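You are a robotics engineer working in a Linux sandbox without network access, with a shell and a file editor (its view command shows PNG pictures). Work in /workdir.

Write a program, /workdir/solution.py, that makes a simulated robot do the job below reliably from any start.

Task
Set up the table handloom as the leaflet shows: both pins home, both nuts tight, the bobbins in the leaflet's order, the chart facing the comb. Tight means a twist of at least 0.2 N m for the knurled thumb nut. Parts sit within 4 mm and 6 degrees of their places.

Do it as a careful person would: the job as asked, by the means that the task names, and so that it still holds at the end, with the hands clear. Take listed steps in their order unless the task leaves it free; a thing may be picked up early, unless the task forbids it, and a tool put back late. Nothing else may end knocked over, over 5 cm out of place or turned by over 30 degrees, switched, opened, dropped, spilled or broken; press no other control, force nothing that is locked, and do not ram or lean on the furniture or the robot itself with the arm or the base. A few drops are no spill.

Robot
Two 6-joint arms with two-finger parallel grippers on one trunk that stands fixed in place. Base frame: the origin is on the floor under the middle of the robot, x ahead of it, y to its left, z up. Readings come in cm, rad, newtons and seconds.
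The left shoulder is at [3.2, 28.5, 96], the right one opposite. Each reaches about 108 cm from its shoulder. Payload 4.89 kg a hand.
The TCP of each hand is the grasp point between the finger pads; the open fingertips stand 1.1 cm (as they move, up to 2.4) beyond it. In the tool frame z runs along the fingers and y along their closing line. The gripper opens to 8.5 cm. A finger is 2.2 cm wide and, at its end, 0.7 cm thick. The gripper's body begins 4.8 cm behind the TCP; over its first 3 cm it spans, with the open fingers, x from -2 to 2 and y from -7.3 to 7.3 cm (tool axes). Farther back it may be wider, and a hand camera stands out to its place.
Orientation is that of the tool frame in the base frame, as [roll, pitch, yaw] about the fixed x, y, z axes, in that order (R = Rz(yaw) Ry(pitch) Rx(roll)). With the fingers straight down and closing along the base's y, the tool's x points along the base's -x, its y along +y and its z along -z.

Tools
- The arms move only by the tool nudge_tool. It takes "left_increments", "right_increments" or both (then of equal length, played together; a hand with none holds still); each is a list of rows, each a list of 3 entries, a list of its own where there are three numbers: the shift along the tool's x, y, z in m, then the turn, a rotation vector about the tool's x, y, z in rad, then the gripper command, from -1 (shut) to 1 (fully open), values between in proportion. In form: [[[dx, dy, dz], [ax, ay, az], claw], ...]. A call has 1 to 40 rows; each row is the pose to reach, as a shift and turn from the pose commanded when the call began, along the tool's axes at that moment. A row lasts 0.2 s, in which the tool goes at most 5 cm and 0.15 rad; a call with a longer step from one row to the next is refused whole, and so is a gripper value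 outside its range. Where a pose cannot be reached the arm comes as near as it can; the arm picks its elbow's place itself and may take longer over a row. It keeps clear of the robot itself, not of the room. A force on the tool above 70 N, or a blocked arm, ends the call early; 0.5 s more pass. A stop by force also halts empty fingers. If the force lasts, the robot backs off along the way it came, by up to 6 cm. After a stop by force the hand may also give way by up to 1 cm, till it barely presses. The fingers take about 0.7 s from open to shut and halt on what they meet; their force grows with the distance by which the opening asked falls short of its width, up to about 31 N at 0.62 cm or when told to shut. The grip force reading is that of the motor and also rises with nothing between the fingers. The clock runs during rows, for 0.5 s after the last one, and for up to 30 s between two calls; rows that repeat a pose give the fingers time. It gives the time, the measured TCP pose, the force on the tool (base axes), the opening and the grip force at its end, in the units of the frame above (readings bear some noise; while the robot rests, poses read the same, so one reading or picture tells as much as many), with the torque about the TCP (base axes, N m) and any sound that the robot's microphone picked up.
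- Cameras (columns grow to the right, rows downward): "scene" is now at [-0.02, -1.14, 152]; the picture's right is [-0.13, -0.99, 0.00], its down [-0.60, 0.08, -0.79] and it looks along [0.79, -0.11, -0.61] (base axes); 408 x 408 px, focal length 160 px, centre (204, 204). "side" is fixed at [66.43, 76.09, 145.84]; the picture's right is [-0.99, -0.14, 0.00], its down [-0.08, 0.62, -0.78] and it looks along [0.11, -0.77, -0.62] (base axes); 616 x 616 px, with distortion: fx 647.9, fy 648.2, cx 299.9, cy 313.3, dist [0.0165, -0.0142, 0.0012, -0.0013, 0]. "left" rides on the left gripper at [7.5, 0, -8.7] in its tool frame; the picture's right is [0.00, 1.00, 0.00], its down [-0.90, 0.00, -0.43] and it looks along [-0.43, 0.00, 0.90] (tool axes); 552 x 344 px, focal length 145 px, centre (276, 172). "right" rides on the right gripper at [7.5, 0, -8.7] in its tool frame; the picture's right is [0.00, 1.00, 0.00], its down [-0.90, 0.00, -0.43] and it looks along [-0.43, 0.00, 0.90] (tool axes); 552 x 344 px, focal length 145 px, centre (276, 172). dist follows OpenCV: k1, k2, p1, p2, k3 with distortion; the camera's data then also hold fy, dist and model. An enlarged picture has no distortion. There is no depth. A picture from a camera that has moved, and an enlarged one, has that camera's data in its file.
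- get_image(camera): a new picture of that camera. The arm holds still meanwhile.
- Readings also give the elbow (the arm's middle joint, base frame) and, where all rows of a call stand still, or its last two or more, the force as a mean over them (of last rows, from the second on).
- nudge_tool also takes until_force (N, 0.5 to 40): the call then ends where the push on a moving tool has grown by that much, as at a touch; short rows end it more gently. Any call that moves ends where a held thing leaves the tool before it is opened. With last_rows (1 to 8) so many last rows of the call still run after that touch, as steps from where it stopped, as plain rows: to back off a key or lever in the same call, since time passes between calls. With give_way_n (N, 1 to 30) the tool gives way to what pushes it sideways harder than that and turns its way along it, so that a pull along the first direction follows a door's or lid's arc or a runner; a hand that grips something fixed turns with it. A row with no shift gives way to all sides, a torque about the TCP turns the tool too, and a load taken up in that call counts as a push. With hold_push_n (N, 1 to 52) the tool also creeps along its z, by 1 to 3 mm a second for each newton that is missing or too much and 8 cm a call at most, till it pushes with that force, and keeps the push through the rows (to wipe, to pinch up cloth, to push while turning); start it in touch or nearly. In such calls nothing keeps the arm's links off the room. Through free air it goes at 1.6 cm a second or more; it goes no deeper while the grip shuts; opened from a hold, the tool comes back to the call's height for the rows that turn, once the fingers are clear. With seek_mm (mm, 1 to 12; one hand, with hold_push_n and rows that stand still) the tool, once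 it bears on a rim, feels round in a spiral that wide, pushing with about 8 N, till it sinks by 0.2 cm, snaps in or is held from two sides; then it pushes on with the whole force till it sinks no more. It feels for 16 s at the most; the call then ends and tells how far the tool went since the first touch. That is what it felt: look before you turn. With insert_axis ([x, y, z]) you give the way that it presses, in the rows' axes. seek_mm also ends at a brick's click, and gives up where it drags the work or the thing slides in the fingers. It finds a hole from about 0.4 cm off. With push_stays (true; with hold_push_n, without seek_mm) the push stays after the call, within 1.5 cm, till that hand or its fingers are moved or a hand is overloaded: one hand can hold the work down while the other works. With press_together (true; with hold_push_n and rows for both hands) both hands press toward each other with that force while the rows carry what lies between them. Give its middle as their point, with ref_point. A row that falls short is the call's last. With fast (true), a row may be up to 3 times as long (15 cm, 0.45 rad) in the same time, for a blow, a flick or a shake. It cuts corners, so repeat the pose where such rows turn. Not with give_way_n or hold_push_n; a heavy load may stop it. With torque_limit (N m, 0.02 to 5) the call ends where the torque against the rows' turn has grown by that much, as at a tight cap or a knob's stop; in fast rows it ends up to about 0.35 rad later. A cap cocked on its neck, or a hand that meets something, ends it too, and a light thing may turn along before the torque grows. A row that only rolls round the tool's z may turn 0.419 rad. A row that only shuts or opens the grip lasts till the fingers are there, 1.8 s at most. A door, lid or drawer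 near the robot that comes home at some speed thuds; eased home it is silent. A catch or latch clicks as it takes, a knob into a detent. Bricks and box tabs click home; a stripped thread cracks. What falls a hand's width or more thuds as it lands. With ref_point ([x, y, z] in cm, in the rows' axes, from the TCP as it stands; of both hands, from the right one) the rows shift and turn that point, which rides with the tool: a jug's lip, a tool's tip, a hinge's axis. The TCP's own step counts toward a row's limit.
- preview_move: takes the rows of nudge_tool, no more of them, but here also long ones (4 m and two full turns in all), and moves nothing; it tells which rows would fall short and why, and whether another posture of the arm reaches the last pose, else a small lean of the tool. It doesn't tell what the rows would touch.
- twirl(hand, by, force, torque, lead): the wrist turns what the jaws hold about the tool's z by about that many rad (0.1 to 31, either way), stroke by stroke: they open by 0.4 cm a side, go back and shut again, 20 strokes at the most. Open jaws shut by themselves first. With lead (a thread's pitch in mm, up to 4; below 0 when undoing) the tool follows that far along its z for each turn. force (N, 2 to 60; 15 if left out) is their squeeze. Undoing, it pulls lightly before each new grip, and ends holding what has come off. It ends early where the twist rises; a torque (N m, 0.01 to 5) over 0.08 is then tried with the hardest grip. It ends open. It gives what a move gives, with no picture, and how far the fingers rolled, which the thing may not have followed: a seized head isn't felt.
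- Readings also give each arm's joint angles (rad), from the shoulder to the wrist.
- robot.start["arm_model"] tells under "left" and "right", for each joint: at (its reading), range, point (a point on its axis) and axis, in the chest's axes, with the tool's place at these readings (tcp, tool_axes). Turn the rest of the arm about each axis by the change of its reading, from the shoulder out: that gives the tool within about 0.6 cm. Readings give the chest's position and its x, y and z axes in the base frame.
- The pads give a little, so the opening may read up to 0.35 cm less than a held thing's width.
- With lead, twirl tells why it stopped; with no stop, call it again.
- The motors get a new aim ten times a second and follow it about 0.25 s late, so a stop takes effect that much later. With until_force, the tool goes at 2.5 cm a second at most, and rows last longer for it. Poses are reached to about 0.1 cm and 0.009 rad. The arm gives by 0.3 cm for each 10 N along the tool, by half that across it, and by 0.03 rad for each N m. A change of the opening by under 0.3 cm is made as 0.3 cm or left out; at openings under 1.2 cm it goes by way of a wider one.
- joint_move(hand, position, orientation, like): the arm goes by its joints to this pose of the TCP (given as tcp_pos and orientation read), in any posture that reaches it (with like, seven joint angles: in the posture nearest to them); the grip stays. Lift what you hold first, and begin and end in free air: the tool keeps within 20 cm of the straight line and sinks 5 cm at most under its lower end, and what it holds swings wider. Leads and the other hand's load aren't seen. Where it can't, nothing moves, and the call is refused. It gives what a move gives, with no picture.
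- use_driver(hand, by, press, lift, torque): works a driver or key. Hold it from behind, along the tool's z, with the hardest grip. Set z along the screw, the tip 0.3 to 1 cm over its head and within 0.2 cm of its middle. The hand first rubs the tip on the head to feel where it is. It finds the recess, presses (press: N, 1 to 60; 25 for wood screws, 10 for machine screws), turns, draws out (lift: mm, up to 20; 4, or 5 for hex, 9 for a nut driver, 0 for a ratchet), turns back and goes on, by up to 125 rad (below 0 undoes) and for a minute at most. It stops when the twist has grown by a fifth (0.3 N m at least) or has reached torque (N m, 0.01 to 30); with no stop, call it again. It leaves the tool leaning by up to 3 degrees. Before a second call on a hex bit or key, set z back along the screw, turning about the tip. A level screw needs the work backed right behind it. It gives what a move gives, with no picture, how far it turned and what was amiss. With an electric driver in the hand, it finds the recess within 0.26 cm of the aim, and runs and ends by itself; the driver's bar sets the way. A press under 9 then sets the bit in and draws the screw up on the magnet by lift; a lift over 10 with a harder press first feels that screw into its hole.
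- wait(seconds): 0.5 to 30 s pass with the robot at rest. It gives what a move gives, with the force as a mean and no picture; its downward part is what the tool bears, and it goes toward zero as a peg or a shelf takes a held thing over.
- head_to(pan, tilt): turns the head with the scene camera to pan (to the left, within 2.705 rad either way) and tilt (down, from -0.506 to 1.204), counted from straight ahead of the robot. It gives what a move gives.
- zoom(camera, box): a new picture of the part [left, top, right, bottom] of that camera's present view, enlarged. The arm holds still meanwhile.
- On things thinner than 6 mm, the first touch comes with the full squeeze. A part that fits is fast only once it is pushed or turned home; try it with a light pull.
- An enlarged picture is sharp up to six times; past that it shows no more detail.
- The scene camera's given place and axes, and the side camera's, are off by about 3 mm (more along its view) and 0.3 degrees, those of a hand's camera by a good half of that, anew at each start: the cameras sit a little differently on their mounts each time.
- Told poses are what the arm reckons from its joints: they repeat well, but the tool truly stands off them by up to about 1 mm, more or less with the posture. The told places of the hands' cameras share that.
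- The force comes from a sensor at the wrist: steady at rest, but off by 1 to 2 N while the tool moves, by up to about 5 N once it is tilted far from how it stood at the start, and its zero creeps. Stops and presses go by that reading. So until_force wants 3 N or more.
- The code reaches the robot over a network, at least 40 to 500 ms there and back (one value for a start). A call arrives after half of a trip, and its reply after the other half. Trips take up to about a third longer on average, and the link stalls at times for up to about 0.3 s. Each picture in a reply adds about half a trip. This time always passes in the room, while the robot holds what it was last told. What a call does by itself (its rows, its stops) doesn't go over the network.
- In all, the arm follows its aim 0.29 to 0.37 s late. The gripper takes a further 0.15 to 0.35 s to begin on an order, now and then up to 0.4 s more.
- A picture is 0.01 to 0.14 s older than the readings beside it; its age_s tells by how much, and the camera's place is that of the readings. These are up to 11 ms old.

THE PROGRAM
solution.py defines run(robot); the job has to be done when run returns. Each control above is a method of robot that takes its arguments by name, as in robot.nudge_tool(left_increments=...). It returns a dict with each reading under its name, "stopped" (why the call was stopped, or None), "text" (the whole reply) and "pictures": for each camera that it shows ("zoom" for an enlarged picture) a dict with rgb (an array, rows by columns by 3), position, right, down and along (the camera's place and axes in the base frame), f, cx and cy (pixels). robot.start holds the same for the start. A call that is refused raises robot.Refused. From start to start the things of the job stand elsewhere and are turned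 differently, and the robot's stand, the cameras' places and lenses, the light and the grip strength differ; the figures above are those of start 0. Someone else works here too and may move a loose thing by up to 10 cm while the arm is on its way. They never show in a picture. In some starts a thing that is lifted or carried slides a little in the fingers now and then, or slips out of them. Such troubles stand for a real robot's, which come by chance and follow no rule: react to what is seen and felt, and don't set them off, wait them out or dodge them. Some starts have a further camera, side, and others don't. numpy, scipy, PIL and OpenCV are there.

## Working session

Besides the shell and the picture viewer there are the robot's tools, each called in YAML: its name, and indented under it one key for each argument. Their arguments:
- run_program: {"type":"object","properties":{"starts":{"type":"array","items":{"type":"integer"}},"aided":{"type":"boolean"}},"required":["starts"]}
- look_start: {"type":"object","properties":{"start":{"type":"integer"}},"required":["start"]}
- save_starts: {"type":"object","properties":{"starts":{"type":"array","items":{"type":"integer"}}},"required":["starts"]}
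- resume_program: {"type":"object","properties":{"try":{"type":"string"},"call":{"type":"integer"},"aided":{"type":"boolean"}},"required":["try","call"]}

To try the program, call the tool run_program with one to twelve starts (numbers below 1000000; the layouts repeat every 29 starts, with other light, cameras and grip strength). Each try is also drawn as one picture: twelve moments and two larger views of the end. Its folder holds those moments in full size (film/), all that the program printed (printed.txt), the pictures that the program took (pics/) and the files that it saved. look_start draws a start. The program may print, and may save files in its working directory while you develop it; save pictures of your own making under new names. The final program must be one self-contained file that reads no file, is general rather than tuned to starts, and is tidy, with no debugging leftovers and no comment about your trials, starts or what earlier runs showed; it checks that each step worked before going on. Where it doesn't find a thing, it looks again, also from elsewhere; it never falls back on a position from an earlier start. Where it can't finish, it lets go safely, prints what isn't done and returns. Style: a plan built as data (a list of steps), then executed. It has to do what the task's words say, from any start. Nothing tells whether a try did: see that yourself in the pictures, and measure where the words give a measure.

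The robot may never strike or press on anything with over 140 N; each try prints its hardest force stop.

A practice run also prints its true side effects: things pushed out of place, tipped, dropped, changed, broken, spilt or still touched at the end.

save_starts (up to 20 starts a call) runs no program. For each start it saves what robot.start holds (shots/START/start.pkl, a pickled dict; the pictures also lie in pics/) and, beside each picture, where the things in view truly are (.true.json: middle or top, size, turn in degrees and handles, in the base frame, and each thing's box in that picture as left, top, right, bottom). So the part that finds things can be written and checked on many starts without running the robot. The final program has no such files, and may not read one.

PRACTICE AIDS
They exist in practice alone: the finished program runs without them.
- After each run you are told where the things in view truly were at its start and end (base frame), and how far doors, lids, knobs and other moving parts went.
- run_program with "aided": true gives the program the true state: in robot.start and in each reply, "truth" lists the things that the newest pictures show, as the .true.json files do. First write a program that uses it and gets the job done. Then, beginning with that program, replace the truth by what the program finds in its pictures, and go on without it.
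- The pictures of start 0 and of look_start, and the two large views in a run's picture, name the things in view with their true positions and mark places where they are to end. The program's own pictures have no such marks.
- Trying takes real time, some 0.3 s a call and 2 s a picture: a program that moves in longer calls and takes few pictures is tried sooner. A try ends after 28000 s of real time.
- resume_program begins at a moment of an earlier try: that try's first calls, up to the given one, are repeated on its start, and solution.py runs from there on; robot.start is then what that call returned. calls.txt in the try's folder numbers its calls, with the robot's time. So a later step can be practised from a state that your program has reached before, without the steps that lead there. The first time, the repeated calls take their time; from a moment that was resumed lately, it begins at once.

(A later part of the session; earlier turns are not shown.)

```bash
cd /workdir && cat src/g_handling.py
```

```text
# ---------------------------------------------------------------- taking, regrasping and leaving parts

HEAVIEST = 3.0


def resting(bench, part, opening=OPENING):
    return Stop(bench, part, part.pose, part.way_in, opening)


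def holds(arms, grips):
    return list(itertools.product(arms, grips))


def let_go(arm, opening=OPENING):
    """Opens the fingers and draws the hand back; the part is then taken to stay where it is."""
    part, arm.load = arm.load, None
    if part:
        part.put(part.pose, astray(part.kind))
    arm.set_gap(max(arm.gap, arm.grasp) + opening)
    arm.move([arm.pose @ BACK_OFF, stand_off(arm, arm.pose)], pace=1.5)


def close_in(bench, arm, grip, source):
    """Looks at the part from near by, then shuts the fingers on it; gives its pose between them."""
    part, expected = source.part, source.part.pose
    hold = inverse(source.pose) @ source.best(arm, grip)[1] @ grip.pose
    bench.tried.append(expected @ hold)
    bench.travel(arm, stand_off(arm, expected @ hold))
    arm.set_gap(grip.width + source.opening)
    adjust([part], [part], bench.look(arm, [extent(part, 1.5)]), bench.things)
    if part.support < DOUBTFUL or misplacement(part.kind, part.pose, expected) > 1.5:
        raise Trouble(f'the {part.name} is not where it was')
    tool, arm.grasp, arm.tare = part.pose @ hold, grip.width, arm.lift
    arm.move([tool @ BACK_OFF])
    arm.move([tool @ shift(z=grip.press)], pace=0.5, until_force=5)
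    if gap_between(arm.pose, tool)[0] > 0.3 + grip.press:
        arm.move([tool @ BACK_OFF, stand_off(arm, tool)], pace=1.5)
        raise Trouble(f'the fingers met something on the way to the {part.name}')
    miss = to_twist(inverse(arm.pose) @ tool) * (1, 0, 1, 0, 1, 0)
    arm.set_gap(0)
    if abs(arm.gap - grip.width) > 0.35 or arm.gap < 0.4 * grip.width:
        let_go(arm)
        raise Trouble(f'the fingers missed the {part.name}')
    return arm.pose @ from_twist(miss) @ inverse(grip.pose)


def take_over(arm, part, pose):
    part.put(pose, ROLLED if part.kind is COMB else IN_HAND, arm.hand, carry(inverse(pose) @ arm.pose, 1.5 * Z))
    arm.load, arm.grasp = part, arm.gap


def find_in_hand(bench, arm, views, thorough=False):
    """Fits the held part anew, for it may have slid down between the fingers or, after a knock, tipped there."""
    part, pinch = arm.load, arm.pose @ shift(z=1.5)
    before, spread = part.pose, np.maximum(SLID, ROLLED if part.kind is COMB else IN_HAND)
    pads = carry(arm.pose, [(x, 0, fingertip(arm.gap) - z) for x in (-1, 0, 1) for z in (0.1, 1, 2, 3)])
    adjust([part], [part], views, bench.things)
    thorough = thorough or part.support < CERTAIN
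    found = [(part.support + 0.04, part.support, part.pose)]
    tips = (-12, -6, 0, 6, 12) if thorough and part.shape.reach > 3 else [0]
    for drop, tip in itertools.product(np.arange(-0.7 * thorough, 3.6, 0.7), tips):
        pose = pinch @ shift(*-drop * pinch[2, :3] * (1, 0, 1)) @ turn(Y, tip) @ inverse(pinch) @ before
        if part.shape.clearance(carry(inverse(pose), pads)).min() < 0.1:
            part.put(pose, spread, arm.hand, part.pivot)
            adjust([part], [part], views, bench.things, (0.4, 0.2, 0.08, 0.04))
            found.append((part.support, part.support, part.pose))
    _, part.support, pose = max(found, key=lambda entry: entry[0])
    take_over(arm, part, pose)


def pick(bench, arm, grip, source):
    """Takes the part and lifts it clear: farther if it has slid, and not at all if it is stuck or the grip fails."""
    part = source.part
    bench.park(bench.other(arm))
    take_over(arm, part, close_in(bench, arm, grip, source))
    tool, part.origin, part.elusive = arm.pose, part.pose, False
    arm.move([shift(*offset) @ tool for offset in source.way[::-1]], pace=1.0, rest=2)
    stuck = arm.tare - arm.lift > HEAVIEST
    if stuck or arm.gap < arm.grasp - 0.4:
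        arm.move([shift(*offset) @ tool for offset in [*source.way[1:], 0 * Z]], pace=0.5, until_force=10 if stuck else 4)
        let_go(arm)
        part.put(part.origin, astray(part.kind))
        raise Trouble(f'the {part.name} ' + ('is stuck' if stuck else 'slid through the fingers'))
    bench.tried.pop()
    if np.ptp(carry(part.pose, part.shape.skin)[:, 2]) > 3:
        region, expected = np.vstack([extent(part, 1), extent(part, 1) - 2.5 * Z]), part.middle
        find_in_hand(bench, arm, bench.look(arm, [region]) + bench.watch(arm, region))
        if (sag := expected[2] - part.middle[2]) > 0.4:
            arm.move([shift(z=sag) @ arm.pose], pace=1.0)


def table_area(bench):
    """The half planes that bound the stretch of table on which the base, the trays and the leaflet stand."""
    return ConvexHull(np.vstack([extent(thing, 0)[:, :2] for thing in bench.things if thing.kind in FIXTURES])).equations


def room_for(bench, part, pose, enough):
    others = [(thing.shape, thing.pose) for thing in bench.things if part not in thing.chain()]
    return bench.room([(part.shape, pose)], others, enough)


def has_room(bench, part, pose, margin):
    """Whether the part would stand well on the table in this pose, and clear of all else."""
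    foot = carry(pose, part.shape.skin)[:, :2]
    return (np.c_[foot, np.ones(len(foot))] @ table_area(bench).T).max() < 0.5 and room_for(bench, part, pose, margin) >= margin


def fits_in_tray(bench, part, pose):
    """Whether the part would lie on the floor of the small parts' tray in this pose, and clear of all else."""
    def is_within(tray):
        foot = carry(inverse(tray.pose) @ pose, part.shape.skin)[:, :2]
        return (foot > tray.shape.low[:2] + 1.5).all() and (foot < tray.shape.high[:2] - 1.5).all()

    return any(map(is_within, bench.all(HOLDER))) and room_for(bench, part, shift(z=1.05) @ pose, 1) >= 1


def free_spots(bench, part):
    """Stops at which the part can be laid on the table or in the tray, those near the middle first."""
    places = sorted(itertools.product(range(58, 104, 3), range(-36, 37, 3)), key=lambda at: math.dist(at, (70, 0)))
    steady = part.kind.rests[1:] if part.kind in (COMB, CHART) else part.kind.rests
    for (x, y), pose in itertools.product(places, ways_to_lie(part.kind, steady, range(0, 360, 45), 1.0)):
        pose = shift(x, y, TABLE_TOP) @ pose
        if fits_in_tray(bench, part, shift(z=TRAY_FLOOR) @ pose):
            yield Stop(bench, part, shift(z=TRAY_FLOOR) @ pose)
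        elif has_room(bench, part, pose, 2.0):
            yield Stop(bench, part, pose)


def take_up(bench, part, goal=None):
    """Picks the part up, if any grip gets at it: best so that it can go on to the goal, or else be stood on the table.

    Gives the hold if that serves at the goal."""
    sources, part.elusive = [resting(bench, part, opening) for opening in (OPENING, SNUG)], True
    onwards = [[goal]] * bool(goal) + [list(itertools.islice(free_spots(bench, part), 1)), []]
    for onward, source in itertools.product(onwards, sources):
        if hold := best_hold(holds(bench.arms, part.kind.grips), [source] + onward):
            pick(bench, *hold, source)
            return hold if goal in onward else None
    return None


def slide(bench, part, pose):
    """Draws a part along the table to a pose near by; tells whether a hand could get at it to do so."""
    source = Stop(bench, part, part.pose, ())
    if hold := best_hold(holds(bench.arms, part.kind.tugs), [source, Stop(bench, part, pose, ())]):
        arm = hold[0]
        bench.park(bench.other(arm))
        close_in(bench, *hold, source)
        arm.move([pose @ inverse(part.pose) @ arm.pose], pace=0.5, until_force=15)
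        part.put(pose, STANDING if part.kind is BASE else ON_TABLE)
        let_go(arm)
        adjust([part], [part], bench.look(arm, [extent(part, 0.5)]), bench.things, COARSE)
        if part.support < SURE:
            raise Trouble(f'the {part.name} did not follow')
    return bool(hold)


def work_free(bench, part):
    """Slides a part away from what it lies against, to where the fingers get at it."""
    poses = [shift(*carry(spin, reach * X)) @ part.pose for reach in (2.5, 4) for spin in spins(Z, 30)]
    least = room_for(bench, part, part.pose, 0) - 0.1
    for pose in sorted(poses if part.kind.tugs else [], key=lambda pose: -room_for(bench, part, shift(z=1) @ pose, 2)):
        if (all(room_for(bench, part, blend(part.pose, pose, share), 0) > least for share in (0.3, 0.6, 1))
                and best_hold(holds(bench.arms, part.kind.grips), [Stop(bench, part, pose)])):
            return slide(bench, part, pose)
    return False


def set_down(bench, arm, spot):
    """Lowers the held part at a stop till it bears and lets it go, unless it is caught on the way; tells which."""
    part, pose = arm.load, spot.best(arm, arm.grip)[1]
    tool = pose @ arm.grip.pose
    bench.park(bench.other(arm))
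    bench.travel(arm, shift(*spot.way[0]) @ tool)
    arm.move([shift(*offset) @ tool for offset in [*spot.way[1:], -0.15 * Z]], pace=0.5, until_force=4)
    if gap_between(arm.pose, tool)[0] > 0.8:
        arm.move([shift(*spot.way[0]) @ tool], pace=1.0)
        return False
    let_go(arm)
    part.put(pose, astray(part.kind))
    part.way_in = spot.way
    return True


def lay_down(bench, arm, goal=None, back=False):
    """Puts the held part on a free spot or back (that first, if so told), where it can be taken on to the goal, if any."""
    def is_reached(spot):
        return spot.best(arm, arm.grip)[0] < math.inf

    def serves(spot):
        return not goal or best_hold(holds(bench.arms, part.kind.grips), [goal, spot])

    part = arm.load
    origin = filter(is_reached, [Stop(bench, part, part.origin, part.way_in)])
    others = itertools.islice(filter(is_reached, itertools.islice(free_spots(bench, part), 300)), 40)
    spots = filter(serves, itertools.chain(origin, others) if back else itertools.chain(others, origin))
    return any(set_down(bench, arm, spot) for spot in itertools.islice(spots, 3))


def hand_over(bench, giver, goal):
    """Passes the held part to the other hand, if that can take it in a grip that serves at the goal."""
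    part, taker = giver.load, bench.other(giver)
    for lean, yaw, roll in itertools.product((60, 90, 30), (-60, -90), (0, 90, -90, 180)):
        tool = shift(64, 0, TABLE_TOP + 26) @ tool_axes(yaw * giver.side, lean) @ turn(Z, roll)
        if giver.posture(tool) and giver.posture(stand_off(giver, tool)) and bench.route(giver, tool, 1.8):
            offer = Stop(bench, part, tool @ part.local, (), blockers=giver.limbs(tool) + giver.limbs(tool, giver.gap + OPENING))
            if hold := best_hold(holds([taker], part.kind.grips), [goal, offer]):
                bench.travel(giver, tool)
                pose = close_in(bench, *hold, offer)
                giver.load = None
                take_over(taker, part, pose)
                let_go(giver)
                return hold
    return None


def make_room(bench, part):
    """Lays aside the nearest loose part that hems this one in."""
    def distance(other):
        return bench.room([(part.shape, part.pose)], [(other.shape, other.pose)], 5)

    neighbours = [other for kind in (BOBBIN, NUT, PIN, BEAM, ROD, RAIL) for other in bench.spare(kind) if other is not part]
    for other in sorted((other for other in neighbours if distance(other) < 5), key=distance):
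        take_up(bench, other)
        if arm := bench.holder(other):
            return lay_down(bench, arm)
    return None


def free_hands(bench, keep=None):
    for arm in bench.arms:
        if arm.load not in (None, keep) and not lay_down(bench, arm, back=True):
            raise Trouble(f'there is no room to lay the {arm.load.name} down')


def fetch(bench, part, goal):
    """Gets the part into a hand that can take it to the goal; gives that hand and the pose that the part will have."""
    free_hands(bench, part)
    for _ in range(12):
        if not (arm := bench.holder(part)):
            hold = take_up(bench, part, goal)
            if not (bench.holder(part) or work_free(bench, part) or make_room(bench, part)):
                raise Trouble(f'no grip gets at the {part.name}')
        elif goal.best(arm, arm.grip)[0] < math.inf:
            hold = (arm, arm.grip)
        elif not (hold := None if lay_down(bench, arm, goal) else hand_over(bench, arm, goal)) and arm.load:
            lay_down(bench, arm)
        if hold:
            return hold[0], goal.best(*hold)[1]
    raise Trouble(f'no grip takes the {part.name} to its seat')
```

```bash
cd /workdir && cat src/h_seats.py src/i_plan.py
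```

```text
# ---------------------------------------------------------------- putting parts into their seats
# A seat is set by marks on the parts that bear it; its way lists the offsets by which the part comes in.

Seat = namedtuple('Seat', 'name kind marks way peg', defaults=[None])
Fit = namedtuple('Fit', 'merit support pose')
SIDES = {'left': -POST_X, 'right': POST_X}
IN_PLACE = 0.3
THREAD_HEIGHT, THREAD_LEAD, STROKE, TIGHT = 0.63, 1.0, 1.8, 0.3


def seat_pose(bench, seat):
    """Where the part belongs, by the places of the parts that bear it."""
    marks = np.array([carry(bench.loom[host].pose, point) for host, point in seat.marks])
    axes = rigid(axes=bench.base.pose[:3, :3])
    if len(marks) > 1:
        axes = swing(axes[:3, 0], marks[1] - marks[0]) @ axes
    return shift(*marks.mean(0)) @ axes


def seat_stop(bench, seat, part):
    way = carry(rigid(axes=bench.base.pose[:3, :3]), seat.way)
    return Stop(bench, part, seat_pose(bench, seat), way, (2 if seat.kind is CHART else 1) * OPENING, seat.kind is NUT)


def sight_seat(bench, arm, seat, part, regions):
    """Fits the part and the parts that bear it to new pictures from both hands and the head; gives the views."""
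    free = list(dict.fromkeys([bench.base, part] + [bench.loom[host] for host, _ in seat.marks]))
    watched = bench.watch(arm, np.vstack(regions + [extent(part, 1), extent(bench.base, 0)]))
    views = bench.look(arm, regions) + watched
    seen = list(dict.fromkeys(free + list(bench.loom.values())))
    adjust(free + [view.mount for view in watched], seen, views, bench.things)
    if bench.base.support < SURE:
        adjust([bench.base], list(bench.loom.values()), views, bench.things, WIDE)
        adjust(free + [view.mount for view in watched], seen, views, bench.things)
    if bench.base.support < DOUBTFUL:
        raise Trouble('the base is not where it was')
    return views


def line_up(bench, arm, seat, twin, doubt):
    """Brings the held part over its seat and gives the tool pose in which it is home."""
    part = arm.load

    def home():
        return seat_pose(bench, seat) @ twin @ inverse(part.local)

    hover = shift(*seat_stop(bench, seat, part).way[0])
    bench.travel(arm, hover @ home())
    for _ in range(4):
        marks = [carry(bench.loom[host].pose, point) for host, point in seat.marks]
        views = sight_seat(bench, arm, seat, part, [around([mark, carry(hover, mark)], 2.5) for mark in marks])
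        find_in_hand(bench, arm, views, doubt)
        if part.support < DOUBTFUL:
            break
        doubt = False
        if misplacement(part.kind, part.pose, hover @ seat_pose(bench, seat) @ twin) < 0.45:
            return home()
        arm.move([shift(z=0.5) @ hover @ home(), hover @ home()], pace=1.0)
    raise Trouble(f'the {seat.name} could not be lined up')


def insert(bench, arm, seat, twin):
    """Feels the held part down into its seat and eases off; where it meets something, lifts it and lines it up again."""
    slack, beyond = (THREAD_HEIGHT + 0.2, 0) if seat.kind is NUT else (IN_PLACE, 0.12)
    for attempt, force in enumerate((5, 5, 8) if seat.kind is NUT else (9, 12, 15)):
        home = line_up(bench, arm, seat, twin, attempt > 0)
        way = seat_stop(bench, seat, arm.load).way
        outward = unit(way[-1])
        arm.move([shift(*offset) @ home for offset in [*way[1:], -beyond * outward]], pace=0.5, until_force=force)
        short = (arm.pose[:3, 3] - home[:3, 3]) @ outward
        if short < slack:
            if seat.kind in (COMB, CHART):
                arm.move([shift(z=0.15) @ arm.pose])
            return
        arm.move([shift(*offset) @ home for offset in way[::-1] if offset @ outward > short - 0.1] or [arm.pose], pace=1.0)
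    raise Trouble(f'the {seat.name} does not go in')


def push_home(bench, arm, seat, twin):
    """Pushes the held pin in by stages and looks after each, for the light base slides where the pin meets something.

    Near home the fingers take the pin afresh, so that it does not bind in its holes."""
    def shortfall():
        return -(inverse(seat_pose(bench, seat)) @ pin.pose)[1, 3]

    def push_to(aim):
        arm.move([shift(*(shortfall() - aim) * bench.base.pose[:3, 1]) @ arm.pose], pace=0.5, until_force=15)

    pin = arm.load
    arm.move([shift(*-(PIN_SHANK + 0.3) * bench.base.pose[:3, 1]) @ line_up(bench, arm, seat, twin, False)], pace=0.5)
    for aim in (PIN_SHANK - 1.5, 0.8, -0.3, -0.3, -0.3):
        if aim < 0:
            arm.set_gap(arm.grasp + SNUG)
            arm.set_gap(0)
        push_to(aim)
        sight_seat(bench, arm, seat, pin, [extent(pin, 2)])
        if shortfall() < 0.12:
            return
        if shortfall() > max(aim + 1, 2.5):
            push_to(PIN_SHANK + 1.2)
            raise Trouble(f'the {seat.name} does not go in')


def is_seated(bench, seat, part, views, benefit=0.04):
    """Fits the part in its seat, short of it, leaning there and anywhere near; tells whether it fits best in the seat.

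    The seat has the benefit of the doubt, the more so against the loose fit, which may slide along the line of sight."""
    def fit(pose, handicap, spread=ON_LOOM):
        part.put(pose, spread, pivot=np.zeros(3) if spread is ON_LOOM else None)
        adjust([part], [part], views, bench.things, (0.15, 0.1, 0.06, 0.04))
        return Fit(part.support - handicap, part.support, part.pose)

    screwed_on = seat.kind is NUT and f'{seat.name} tight' not in bench.achieved
    home, outward = seat_pose(bench, seat) @ shift(z=THREAD_HEIGHT * screwed_on), unit(seat_stop(bench, seat, part).way[-1])
    loose = fit(part.pose, benefit + 0.1, astray(part.kind))
    is_near = np.linalg.norm(part.middle - carry(home, part.shape.middle)) < IN_PLACE and seat.kind is not PIN
    right, wrong = [fit(home, 0)], [fit(shift(*reach * outward) @ home, benefit) for reach in (0.5, 1.0, 1.6)]
    if seat.kind in (COMB, CHART):
        (right if seat.kind is CHART else wrong).extend(fit(home @ turn(X, lean), benefit) for lean in (-5, 5))
    (right if is_near else wrong).append(loose._replace(pose=right[0].pose) if is_near else loose)
    best = max(right + wrong, key=lambda each: each.merit)
    part.support = best.support
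    if best.support > DOUBTFUL and any(each is best for each in right):
        part.put(best.pose, ON_LOOM, bench.base, np.zeros(3))
        bench.loom[seat.name] = part
    else:
        part.put(best.pose, astray(part.kind))
        bench.loom.pop(seat.name, None)
    return seat.name in bench.loom


def has_fallen_in(bench, seat):
    """Whether a part that got away has ended up in this seat."""
    for part in bench.spare(seat.kind) if seat.peg is None else bobbin_for(bench, seat.peg):
        if not bench.holder(part) and misplacement(part.kind, part.pose, seat_pose(bench, seat)) < 1:
            for arm in bench.arms:
                bench.park(arm)
            part.way_in = seat_stop(bench, seat, part).way
            return is_seated(bench, seat, part, sight_seat(bench, bench.arms[0], seat, part, [extent(part, 2)]), 0.0)
    return False


def part_for(bench, seat):
    """Of the parts that suit the seat: one in a hand, else the nearest that needs no second grip, else the nearest."""
    def is_handy(part):
        return bench.holder(part) or best_hold(holds(bench.arms, part.kind.grips), [seat_stop(bench, seat, part), resting(bench, part)])

    parts = bench.spare(seat.kind) if seat.peg is None else bobbin_for(bench, seat.peg)
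    if not parts:
        raise Trouble(f'the {seat.name} is nowhere to be seen')
    parts.sort(key=lambda part: 0 if bench.holder(part) else np.linalg.norm(part.middle - seat_pose(bench, seat)[:3, 3]))
    return next(filter(is_handy, parts), parts[0]) if len(parts) > 1 else parts[0]


def install(seat, bench):
    """Takes a part to its seat and leaves it there; the chart, should it tip in its slot, is pinched upright again."""
    def check():
        if not is_seated(bench, seat, part, sight_seat(bench, arm, seat, part, [extent(part, 2)])):
            raise Trouble(f'the {seat.name} is not in its seat')

    if has_fallen_in(bench, seat):
        return
    part = part_for(bench, seat)
    goal = seat_stop(bench, seat, part)
    part.goal = goal.pose
    arm, pose = fetch(bench, part, goal)
    bench.park(bench.other(arm))
    (push_home if seat.kind is PIN else insert)(bench, arm, seat, inverse(goal.pose) @ pose)
    tool, part.way_in = arm.pose, goal.way
    if seat.kind is NUT:
        part.put(part.pose, LEVEL)
        arm.load = None
        arm.twirl(1.0, TIGHT, THREAD_LEAD)
        arm.move([arm.pose @ BACK_OFF], pace=1.5)
    else:
        let_go(arm, goal.opening)
    check()
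    for _ in range(4):
        if seat.kind is CHART and angle_between(part.pose[:3, 2], Z) > 3:
            arm.move([tool @ BACK_OFF, tool], pace=0.5, until_force=5)
            arm.set_gap(0)
            let_go(arm, goal.opening)
            check()


def tighten(seat, bench):
    """Screws a nut down in short strokes that keep the fingers off the pegs, till it twice holds against the twist."""
    free_hands(bench)
    nut = bench.loom[seat.name]
    stop = seat_stop(bench, seat, nut)
    if not (hold := best_hold(holds(bench.arms, NUT.grips), [stop])):
        raise Trouble(f'no hand gets at the {seat.name}')
    (arm, grip), stalls = hold, 0
    twin = inverse(stop.pose) @ stop.best(*hold)[1]
    bench.park(bench.other(arm))
    bench.travel(arm, shift(z=THREAD_HEIGHT) @ stop.pose @ twin @ grip.pose @ BACK_OFF)
    arm.set_gap(grip.width + 1.2)
    sight_seat(bench, arm, seat, nut, [extent(nut, 2)])
    home = seat_pose(bench, seat) @ twin @ grip.pose
    height = (inverse(seat_pose(bench, seat)) @ nut.pose)[2, 3]
    arm.move([shift(z=height) @ home], pace=0.5, until_force=5)
    for _ in range(40):
        arm.move([shift(z=max(height, 0.1)) @ home @ turn(Z, -SWEEP)])
        rolled = arm.twirl(STROKE, TIGHT, THREAD_LEAD)
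        height -= rolled * THREAD_LEAD / (20 * math.pi)
        stalls = stalls + 1 if 'twist' in (arm.stopped or '') else 0
        if stalls >= 2 and rolled < 0.2:
            break
    arm.move([home @ BACK_OFF], pace=1.5)
    nut.put(seat_pose(bench, seat) @ shift(z=max(height, 0)), ON_LOOM, bench.base, np.zeros(3))
    if stalls < 2:
        raise Trouble(f'the {seat.name} does not tighten')
    if height > IN_PLACE:
        raise Trouble(f'the {seat.name} sticks above the head rail')
    bench.achieved.add(f'{seat.name} tight')


def studs_in_reach(bench, pose):
    """Whether a plumb hand will get at both nuts with the base in this pose."""
    def reaches(arm, x):
        nut = pose @ shift(x, 0, PLATE_TOP + POST_LENGTH + RAIL_THICKNESS + THREAD_HEIGHT)
        posture = arm.posture(nut @ NUT.grips[0].pose @ BACK_OFF)
        return posture and posture.elbow > 0.36

    return all(any(reaches(arm, x) for arm in bench.arms) for x in SIDES.values())


def draw_base_near(bench):
    """Slides the base by the least that brings both nuts within reach."""
    free_hands(bench)
    base = bench.base
    moves = sorted(itertools.product(np.arange(0, -12, -0.5), np.arange(-3, 3.1, 0.5), range(-12, 13, 3)),
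                   key=lambda move: math.hypot(move[0], move[1], 0.3 * move[2]))
    for x, y, yaw in moves:
        pose = shift(x, y) @ base.pose @ turn(Z, yaw)
        if (studs_in_reach(bench, shift(x=1.0) @ pose)
                and all(has_room(bench, base, blend(base.pose, pose, share), 0.7 * share) for share in (1, 0.5))
                and slide(bench, base, pose)):
            return
    raise Trouble('the base cannot be brought within reach')


# ---------------------------------------------------------------- the plan

def on_uprights(y, z):
    return [(f'{side} upright', (0, y, z)) for side in SIDES]


def from_above(depth, clearance=3.6):
    return [(0, 0, depth + clearance), (0, 0, depth + 0.3)]


def over_hook(side):
    return [(0, 2.2 * side, 3.0), (0, 0.6 * side, 2.2), (0, 0.25 * side, 1.7), (0, 0.05 * side, 0.6)]


FRAME = [
    *(Seat(f'{side} upright', UPRIGHT, [('base', (x, 0, PLATE_TOP))], from_above(SOCKET_TOP - PLATE_TOP))
      for side, x in SIDES.items()),
    *(Seat(f'{side} pin', PIN, [('base', (x, -SOCKET_FACE, PIN_Z))], [(0, -PIN_SHANK - 1.2, 0), (0, -PIN_SHANK - 0.3, 0)])
      for side, x in SIDES.items()),
    Seat('comb', COMB, [('base', (0, COMB_Y, PLATE_TOP))], from_above(SLOT_TOP - PLATE_TOP)),
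    Seat('chart', CHART, [('base', (0, CHART_Y, PLATE_TOP))], from_above(SLOT_TOP - PLATE_TOP)),
    Seat('lower beam', BEAM, on_uprights(-HOOK_Y, HOOK_SEATS[0] + 0.5),
         [(0, -2.8, 4.2), (0, -2.0, 3.0), (0, -0.8, 2.2), (0, -0.25, 1.8), (0, -0.05, 0.6)]),
    Seat('front rod', ROD, on_uprights(-HOOK_Y, HOOK_SEATS[1] + 0.5),
         [(0, -2.6, 2.6), (0, -0.8, 2.1), (0, -0.25, 1.7), (0, -0.05, 0.6)]),
    Seat('back rod', ROD, on_uprights(HOOK_Y, HOOK_SEATS[1] + 0.5), over_hook(1)),
    Seat('upper beam', BEAM, on_uprights(-HOOK_Y, HOOK_SEATS[2] + 0.5), over_hook(-1)),
    Seat('head rail', RAIL, on_uprights(0, POST_LENGTH), from_above(STUD_LENGTH, 1.6)),
]
NUTS = [Seat(f'{side} nut', NUT, [(f'{side} upright', (0, 0, POST_LENGTH + RAIL_THICKNESS))], [(0, 0, 2.6), (0, 0, 1.4)])
        for side in SIDES]
BOBBINS = [Seat(f'bobbin {peg + 1}', BOBBIN, [('head rail', (x, 0, RAIL_THICKNESS))], from_above(PEG_LENGTH, 2.2), peg)
           for peg, x in enumerate(PEG_XS)][::-1]


def inspect(bench):
    """With the hands clear, looks whether every part is still in its seat."""
    for arm in bench.arms:
        bench.park(arm)
    region, parts = np.vstack([extent(part, 1) for part in bench.loom.values()]), list(bench.loom.values())
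    cameras = [arm.camera for arm in bench.arms] + [bench.head]
    views = [View(camera.picture(region), Body(camera.mount.pose, HAND_CAMERA), bench.limbs()) for camera in cameras]
    adjust(parts + [view.mount for view in views], parts, views, bench.things)
    if bench.base.support < DOUBTFUL:
        raise Trouble('the base is not where it was')
    for seat in FRAME + NUTS + BOBBINS:
        part = bench.loom[seat.name]
        if part.shown > 0.5 and part.support < 0.5 * DOUBTFUL:
            bench.lose(part)
            bench.achieved.discard(f'{seat.name} tight')
            raise Trouble(f'the {seat.name} has left its seat')
        if seat.kind is COMB and not is_seated(bench, seat, part, views, 0.1):
            raise Trouble(f'the {seat.name} has tipped in its slot')
    bench.achieved.add('inspected')


Step = namedtuple('Step', 'name act is_done')


def achieving(name, act, mark):
    return Step(name, act, lambda bench: mark in bench.achieved)


def installing(seat):
    return Step(f'put the {seat.name} in place', functools.partial(install, seat), lambda bench: seat.name in bench.loom)


def tightening(seat):
    return achieving(f'tighten the {seat.name}', functools.partial(tighten, seat), f'{seat.name} tight')


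def is_near_enough(bench):
    return 'base' in bench.loom and ('right nut tight' in bench.achieved or studs_in_reach(bench, bench.base.pose))


PLAN = [
    achieving('calibrate the cameras', calibrate, 'calibrated'),
    achieving('find the parts and read the leaflet', take_stock, 'surveyed'),
    Step('stand the base within reach', draw_base_near, is_near_enough),
    *map(installing, FRAME),
    *(step(seat) for seat in NUTS for step in (installing, tightening)),
    *map(installing, BOBBINS),
    achieving('inspect the loom', inspect, 'inspected'),
]
PATIENCE = 6


def undone(bench):
    return [step for step in PLAN if not step.is_done(bench)]


def give_up(bench):
    """Lays down what the hands hold and takes them clear."""
    for arm in bench.arms:
        try:
            if arm.has_dropped:
                arm.load = None
            if arm.load and not lay_down(bench, arm, back=True):
                arm.move([shift(z=TABLE_TOP - arm.pose[2, 3]) @ arm.pose], pace=0.5, until_force=4)
                let_go(arm)
            bench.travel(arm, shift(62, 30 * arm.side, TABLE_TOP + 34) @ tool_axes())
        except Exception as trouble:
            print(f'clearing the {arm.name} hand: {trouble}')


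def run(robot):
    """Does the first step of the plan that is not done, again and again; after a trouble it takes stock anew."""
    bench, setbacks = Bench(robot), Counter()
    while (steps := undone(bench)) and setbacks[steps[0].name] < PATIENCE:
        try:
            steps[0].act(bench)
        except Exception as trouble:
            print(f'{steps[0].name}: {trouble}')
            setbacks[steps[0].name] += 1
            bench.achieved.discard('surveyed')
    if steps:
        give_up(bench)
        print('not done:', '; '.join(step.name for step in steps if step is not PLAN[1] or len(bench.loom) < 2))
    else:
        print('the loom is set up')
```

```bash
cd /workdir && cat dev/sv.py dev/debug.py dev/full.py dev/upto.py dev/build.py dev/L dev/sub.py
```

```text
# replay of stored surveys: overviews(run, call) -> bench, list of view triples
exec(open('/workdir/dev/base.py').read())
from fake import Fake
from PIL import Image
import warnings; warnings.simplefilter('ignore')
QUIET[0]=1
def zooms(run):
    calls=[l.split() for l in open(f'/workdir/runs/{run}/calls.txt') if l[:1].isdigit()]
    files=sorted(glob.glob(f'/workdir/runs/{run}/pics/*_zoom.json'),key=lambda f:int(os.path.basename(f).split('_')[0]))
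    zs=[int(c[0]) for c in calls if c[-1]=='zoom']; zs=zs[len(zs)-len(files):]
    return dict(zip(zs,files))
def stock_calls(run): return sorted(int(f.split('_')[-1][:-4]) for f in glob.glob(f'/workdir/runs/{run}/stock_*.jpg'))
def state(run,call):
    f=Fake(int(run.split('start')[1])%29); bench=Bench(f); restore(bench,pickle.load(open(f'/workdir/runs/{run}/state_{call}.pkl','rb')),poses=True); return bench
def next_call(run,call): return min(c for c in (int(f.split('_')[-1][:-4]) for f in glob.glob(f'/workdir/runs/{run}/state_*.pkl')) if c>call)
def follows(g,d):
    w,h=Image.open(d['file']).size
    return abs(g[-1]['cx']-d['cx']-w)<4 and abs(g[-1]['cy']-d['cy'])<4 or abs(g[0]['cx']-d['cx'])<4 and abs(g[-1]['cy']-d['cy']-h)<4
def overviews(run,call,bench):
    Zs=zooms(run); end=next_call(run,call); groups=[]
    for c in range(call+1,end+1):
        if c in Zs:
            d=json.load(open(Zs[c])); d['file']=Zs[c][:-4]+'png'
            if groups and math.dist(groups[-1][0]['position'],d['position'])<.1 and abs(groups[-1][0]['f']-d['f'])<1.5 and groups[-1][-1]['call']==c-1 and follows(groups[-1],d): groups[-1].append(d)
            else: groups.append([d])
            d['call']=c
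    groups=[g for g in groups if len(g)>1]; out=[]
    for i in range(0,len(groups)-2,3):
        pics=[]
        for tiles in groups[i:i+3]:
            cols=sum(abs(t['cy']-tiles[0]['cy'])<5 for t in tiles); ims=[np.array(Image.open(t['file']).convert('RGB')) for t in tiles]
            pics.append(dict(tiles[0],rgb=joined([joined(ims[k:k+cols],1) for k in range(0,len(ims),cols)],0)))
        limbs=[l for a,p in zip(bench.arms,pics) for l in a.limbs(told_pose(p)@inverse(LENS))]
        out.append([View(p,c.mount,limbs) for p,c in zip(pics,[a.camera for a in bench.arms]+[bench.head])])
    return out
def draw(bench,views,name,things=None,w=1700):
    things=things or bench.things
    cv2.imwrite(name,np.vstack([np.pad(i,((0,2),(0,max(0,w-i.shape[1])),(0,0)))[:,:w] for i in [overlay(v,[s for t in things for s in [Sighting(v,t,bench.things)] if len(s.points) and not s.match(0.08)]) for v in views]])[...,::-1],[cv2.IMWRITE_JPEG_QUALITY,85])
def crop(bench,views,things,r=6,size=260):
    rows=[]
    for t in things:
        row=[]
        for v in views:
            s=Sighting(v,t,bench.things); 
            if len(s.points): s.match(0.08)
            c=v.project(t.middle); h=max(r,1.2*t.shape.reach)*v.focal/np.linalg.norm(t.middle-v.pose[:3,3]); up=size/(2*h)
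            im=overlay(v,[s] if len(s.points) else [],up); M=np.float32([[1,0,size/2-c[0]*up],[0,1,size/2-c[1]*up]]); row.append(cv2.warpAffine(im,M,(size,size)))
        cv2.putText(row[0],f'{t.name} {t.support:.2f}',(3,14),0,.5,(255,0,0),1); rows.append(np.hstack(row))
    return rows
RUNS=[r for r in sorted(os.listdir('/workdir/runs')) if glob.glob(f'/workdir/runs/{r}/stock_*.jpg')]
NAMES={'base':'base','pin':'pin','upright':'upright','beam':'beam','rail':'head rail','rod':'rod','bobbin':'bobbin','chart':'chart','comb':'comb','nut':'nut','beater':'comb'}
def kind_of(t): return next((v for k,v in NAMES.items() if k in t['name']),None)
def layout_truth(s):
    out=[]
    for d in os.listdir('/workdir/shots'):
        if int(d)%29==s%29:
            for f in glob.glob(f'/workdir/shots/{d}/pics/*.true.json'):
                for t in json.load(open(f))['things']:
                    if not any(o['name']==t['name'] and math.dist(o['centre'],t['centre'])<1 for o in out): out.append(t)
    return out
def depths(b,t):
    out={}
    for o in [b.surroundings]+b.things:
        if o is not t:
            p=inverse(o.pose)@t.pose; d=min(o.shape.room(t.shape,p,.5),o.shape.clearance(carry(p,t.shape.core)).min())
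            if d<-.1: out[o.name[:5]]=round(float(d),2)
    return out
CANDS=[]; _appraise=appraise
def appraise(b,t,v):
    m=_appraise(b,t,v); CANDS.append((m,t)); return m
def rejected(b,least=.5):
    return [f'\n     x {t.name} m{m:.2f} s{t.support:.2f}/{t.shown:.1f} {t.middle.round(1)} tilt{angle_between(t.pose[:3,2],Z):.0f} {t.colour} {depths(b,t)}' for m,t in sorted(CANDS,key=lambda p:-p[0]) if m>least and t not in b.things and not any(o.kind is t.kind and math.dist(o.middle,t.middle)<1 for o in b.things)]


# ==== DEV ONLY
import os, pickle, time, traceback
np.set_printoptions(precision=2, suppress=True, linewidth=200)
def show(T): return f'{np.round(T[:3,3],2)}{np.round(Rotation.from_matrix(T[:3,:3]).as_euler("xyz",degrees=True),1)}'
_count = [0]
def overlay(view, sightings, up=1.0):
    im = cv2.resize(np.clip(view.tone**2-6,0,255), None, fx=up, fy=up, interpolation=cv2.INTER_CUBIC); im = (255*(np.clip(im,0,255)/255.)**0.7).astype(np.uint8)
    for s in sightings:
        if s.view is view:
            for p, n, w in zip(view.project(carry(s.thing.pose, s.points)), s.normals, s.misses()[1]):
                q = (p+0.5)*up-0.5; t = n[::-1]*(1,-1)*1.2
                cv2.line(im, tuple(((q-t)*16).astype(int)), tuple(((q+t)*16).astype(int)), (0,255,0) if w > .4 else (255,0,255), 1, cv2.LINE_AA, 4)
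    return im
_adjust = adjust
QUIET = [0]
def adjust(free, seen, views, others, *a, **k):
    before = [b.pose.copy() for b in free]
    r = _adjust(free, seen, views, others, *a, **k)
    if QUIET[0]: return r
    _count[0] += 1
    print(f'  fit{_count[0]}', '; '.join(f'{b.name or "cam"} {b.support:.2f}/{b.shown:.1f} d{carry(b.pose,b.pivot)-carry(p,b.pivot)}{np.degrees(to_twist(b.pose@inverse(p))[3:]).round(1)}' for b, p in zip(free, before) if b.name))
    if not os.environ.get('NOPIC'):
        ims = [overlay(v, r) for v in views[:6]]; h = max(i.shape[0] for i in ims)
        cv2.imwrite(f'fit{_count[0]:03d}.jpg', np.hstack([np.pad(i, ((0,h-i.shape[0]),(0,3),(0,0))) for i in ims])[..., ::-1], [cv2.IMWRITE_JPEG_QUALITY, 85])
    return r
_move = Arm.move
def _logged(self, waypoints, *a, **k):
    r = _move(self, waypoints, *a, **k); T = waypoints[-1]
    if 'slip' in r['text'] or 'left the' in r['text']: print('  TEXT', r['text'][-300:])
    if k.get('until_force') or k.get('hold_push_n') or k.get('torque_limit') or self.stopped or VERBOSE:
        print(f'  t{r["time_s"]} {self.name} -> {show(T)} err{self.pose[:3,3]-T[:3,3]} F{r[self.name+"_contact_force"]} gap{self.gap} {self.stopped or ""}')
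    return r
Arm.move = _logged
VERBOSE = False
class Counted:
    def __init__(self, robot):
        self.robot, self.start, self.n = robot, dict(robot.start), 0
        if 'left' not in (self.start.get('pictures') or {}) or 'scene' not in self.start['pictures']:
            self.start['pictures'] = {c: robot.get_image(camera=c)['pictures'][c] for c in ('left', 'right', 'scene')}; self.n = 3
    def __getattr__(self, name):
        f = getattr(self.robot, name)
        if name == 'Refused': return f
        def call(**k):
            self.n += 1; r = f(**k)
            for line in r.get('text', '').split('\n'):
                if 'sound' in line.lower() or 'heard' in line.lower(): print('  SOUND', line[:200])
            return r
        return call
def why(bench, arm, tool):
    names = ['room'] + [t.name for t in bench.things if t is not arm.load] + ['ohand', 'owrist', 'ofore']
    load = [(arm.load.shape, tool @ arm.load.local)] if arm.load else []
    out = []
    for mn, m in zip(['hand', 'wrist', 'fore', 'load'], arm.limbs(tool) + load):
        for n, o in zip(names, bench.obstacles(arm.load) + bench.other(arm).limbs()):
            r = Bench.room([m], [o], 1.8)
            if r < 1.8: out.append(f'{mn}/{n} {r:.2f}')
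    p = arm.posture(tool)
    print('   at', show(tool), np.array(p[:4]) if p else None, out)
_route = Bench.route
def _r(self, arm, target, m):
    r = _route(self, arm, target, m)
    if r is None: why(self, arm, arm.pose); why(self, arm, target)
    elif VERBOSE: print('  route', [p[:3,3].round() for p in r])
    return r
Bench.route = _r
BENCH = [None]; PICS = [0]
_binit = Bench.__init__
def _bi(self, robot): _binit(self, robot); BENCH[0] = self
Bench.__init__ = _bi
_vinit = View.__init__
def _vi(self, picture, *a):
    _vinit(self, picture, *a); self.key = (np.round(picture['position'], 2).tolist(), round(float(picture['f']), 1), round(float(picture['cx']), 1), round(float(picture['cy']), 1))
View.__init__ = _vi
KINDS = {k.name: k for k in globals().copy().values() if isinstance(k, Kind)}
def dump_body(bench, t):
    ref = lambda a: None if a is None else next((arm.name for arm in bench.arms if arm.hand is a), None) or bench.things.index(a)
    return dict(name=t.name, kind=t.kind and t.kind.name, local=t.local, prior=t.prior, anchor=ref(t.anchor), spread=t.spread, pivot=t.pivot,
                extra={k: v for k, v in vars(t).items() if k not in ('name', 'kind', 'local', 'prior', 'anchor', 'spread', 'pivot', 'shape')})
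def snapshot(bench):
    return dict(head=bench.head.mount.pose, things=[dump_body(bench, t) for t in bench.things], loom={k: bench.things.index(t) for k, t in bench.loom.items()},
                arms=[dict(pose=a.pose, gap=a.gap, claw=a.claw, grasp=a.grasp, mount=a.camera.mount.pose, load=a.load and bench.things.index(a.load)) for a in bench.arms],
                extra={k: v for k, v in vars(bench).items() if k in ('wanted', 'achieved')})
def other_shape(name):
    return KINDS[name].shape
def restore(bench, s, poses=False):
    bench.things = [Body(np.eye(4), ASTRAY, KINDS[d['kind']].shape if d['kind'] else other_shape(d['name']), d['name'], KINDS.get(d['kind'])) for d in s['things']]
    for t, d in zip(bench.things, s['things']):
        t.local, t.prior, t.spread, t.pivot = d['local'], d['prior'], d['spread'], d['pivot']; vars(t).update(d['extra'])
        a = d['anchor']; t.anchor = None if a is None else bench.arms[a == 'right'].hand if isinstance(a, str) else bench.things[a]
    bench.loom = {k: bench.things[i] for k, i in s['loom'].items()}; vars(bench).update(s['extra'])
    bench.head.mount.put(s.get('head', bench.head.mount.pose), HEAD_CAMERA)
    for a, d in zip(bench.arms, s['arms']):
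        a.claw = d['claw']; a.grasp = d.get('grasp', 0); a.camera.mount.put(d['mount'], CALIBRATED, pivot=carry(inverse(LENS), Z)); a.load = None if d['load'] is None else bench.things[d['load']]
        if poses: a.hand.local, a.gap = d['pose'], d['gap']
_adjust2 = adjust
def adjust(free, seen, views, others, *a, **k):
    bench = BENCH[0]
    if not QUIET[0] and bench and all(t in bench.things for t in seen) and not os.environ.get('NOPIC'):
        s = snapshot(bench); s.update(free=[bench.things.index(t) for t in free if t in bench.things], seen=[bench.things.index(t) for t in seen],
            views=[(v.key, v.mount.pose, v.mount in free) for v in views])
        pickle.dump(s, open(f'fit{_count[0]+1:03d}.pkl', 'wb'))
    return _adjust2(free, seen, views, others, *a, **k)

import sys
LOG=open('log.txt','w',buffering=1); _print=print; RESUME=None; SKIP=()
def print(*a,**k):
    k.pop('flush',None); _print(*a,file=LOG,**k)
    if a and str(a[0]).startswith('not done'): a=(a[0],a[1][:40])
    if sys._getframe(1).f_code.co_name in('run','give_up') or str(a[0] if a else '').startswith('!'): _print(*a,**k)
NOW=[0]
_read=Arm.read
def _rd(self,reply): NOW[0]=reply.get('time_s',NOW[0]); return _read(self,reply)
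Arm.read=_rd
_twirl=Arm.twirl
def _tw(self,*a):
    r=_twirl(self,*a); print(f'  t{NOW[0]} twirl {r:.2f} {show(self.pose)} gap{self.gap} {self.stopped or ""}'); return r
Arm.twirl=_tw
_bi2=Bench.__init__
def _bi3(self,robot):
    _bi2(self,robot)
    if RESUME: restore(self,RESUME)
Bench.__init__=_bi3
_lose=Bench.lose
def _ls(self,t): print(f'! lost {t.name} {t.support:.2f}/{t.shown:.1f} at {t.middle}'); _lose(self,t)
Bench.lose=_ls
def _tell(name):
    f=globals()[name]
    def g(*a,**k):
        print(f' > {name} t{NOW[0]}',*[x.name for x in a if isinstance(x,(Arm,Body,Seat))]); return f(*a,**k)
    globals()[name]=g
for _n in('slide','make_room','lay_down','hand_over','find_in_hand','close_in','line_up','set_down'): _tell(_n)
_pick=pick
def pick(bench,arm,grip,source):
    try: _pick(bench,arm,grip,source)
    finally: print(f'  weight {source.part.name} {arm.tare-arm.lift:.1f}')
LASTV=[0]; _ov=overview
def overview(*a): LASTV[0]=_ov(*a); return LASTV[0]
def _quiet(name):
    f=globals()[name]
    def g(bench,*a):
        q=QUIET[0]; QUIET[0]=1; part=a[1] if name=='is_seated' else a[0].load; p=part.pose.copy(); S=[]; global adjust; old=adjust
        def adjust(*x,**k): r=old(*x,**k); S.append(round(part.support,2)); LASTF[:]=[x[2],r]; return r
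        try: r=f(bench,*a)
        finally: QUIET[0]=q; adjust=old
        print(f'  {name} {part.name} {r} support {part.support:.2f} moved {part.middle-carry(p,part.shape.middle)} {gap_between(p,part.pose)[1]:.1f}deg',np.array(S if len(S)<9 else [S[0],max(S)]))
        if name=='find_in_hand' and len(a)==2: adjust([],[part],a[1],bench.things,(0.04,)) if 0 else PIC(bench,part,a[1])
        return r
    globals()[name]=g
LASTF=[]
def PIC(bench,part,views):
    _count[0]+=1; r=[s for v in views for s in [Sighting(v,part,bench.things)] if len(s.points) and not s.match(0.04)]; print(f'  pic{_count[0]}')
    ims=[overlay(v,r) for v in views[:6]]; h=max(i.shape[0] for i in ims)
    cv2.imwrite(f'fit{_count[0]:03d}.jpg',np.hstack([np.pad(i,((0,h-i.shape[0]),(0,3),(0,0))) for i in ims])[...,::-1],[cv2.IMWRITE_JPEG_QUALITY,85])
_quiet('is_seated'); _quiet('find_in_hand')
_bo=Bench.back_out
def _bo2(self,arm): print('! back out',arm.name,show(arm.pose)); _bo(self,arm)
Bench.back_out=_bo2
def _wrap(step):
    def act(bench):
        n=bench.robot.n; print(f'== {step.name} call {n} t{NOW[0]} cpu{time.process_time():.0f}')
        pickle.dump(snapshot(bench),open(f'state_{n}.pkl','wb')); QUIET[0]=step is _PLAN[1]
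        try: step.act(bench)
        except Trouble: _print(f'[call {n}-{bench.robot.n} t{NOW[0]:.0f}]',end=' '); raise
        except Exception: traceback.print_exc(file=sys.stdout); traceback.print_exc(file=LOG); raise
        finally:
            if step is _PLAN[0] or QUIET[0]: print('  mounts',*[show(a.camera.mount.pose) for a in bench.arms])
            if QUIET[0]:
                print('  stock',' '.join(f'{t.name[:4]}{t.support:.2f}/{t.shown:.1f}' for t in bench.things),'missing',missing(bench))
                cv2.imwrite(f'stock_{n}.jpg',np.vstack([np.pad(i,((0,2),(0,max(0,1700-i.shape[1])),(0,0)))[:,:1700] for i in [overlay(v,[s for t in bench.things for s in [Sighting(v,t,bench.things)] if len(s.points) and not s.match(0.08)]) for v in LASTV[0]]])[...,::-1],[cv2.IMWRITE_JPEG_QUALITY,85])
    return step._replace(act=act,is_done=lambda b:step.is_done(b) or any(s in step.name for s in SKIP))
_PLAN=PLAN; PLAN=[_wrap(s) for s in PLAN]
_run=run
def run(robot):
    robot=Counted(robot); _run(robot); pickle.dump(snapshot(BENCH[0]),open(f'state_{robot.n}.pkl','wb')); print(f'end call {robot.n} t{NOW[0]} cpu{time.process_time():.0f}')

def upto(name): del PLAN[next(i for i,s in enumerate(PLAN) if name in s.name)+1:]
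# build.py [extra files...] [-r state.pkl]
import sys,glob,base64
args=sys.argv[1:]; tail=''
if '-r' in args:
    i=args.index('-r'); tail=f"\nimport base64\nRESUME=pickle.loads(base64.b64decode({base64.b64encode(open(args[i+1],'rb').read())!r}))\n"; del args[i:i+2]
open('/workdir/solution.py','w').write(''.join(open(f).read() for f in sorted(glob.glob('/workdir/src/*.py'))+args)+tail)
#!/bin/bash
# L run from-pattern lines [width]
grep -v "  stock\|  mounts" /workdir/runs/$1/log.txt | awk -v pat="$2" '$0~pat{p=1} p' | grep -v "twirl 1.80" | head -${3:-30} | cut -c1-${4:-200}
def sub(path, old, new, count=1):
    path='/workdir/'+path; s=open(path).read(); assert old in s, (path, old); open(path,'w').write(s.replace(old,new,count))
```

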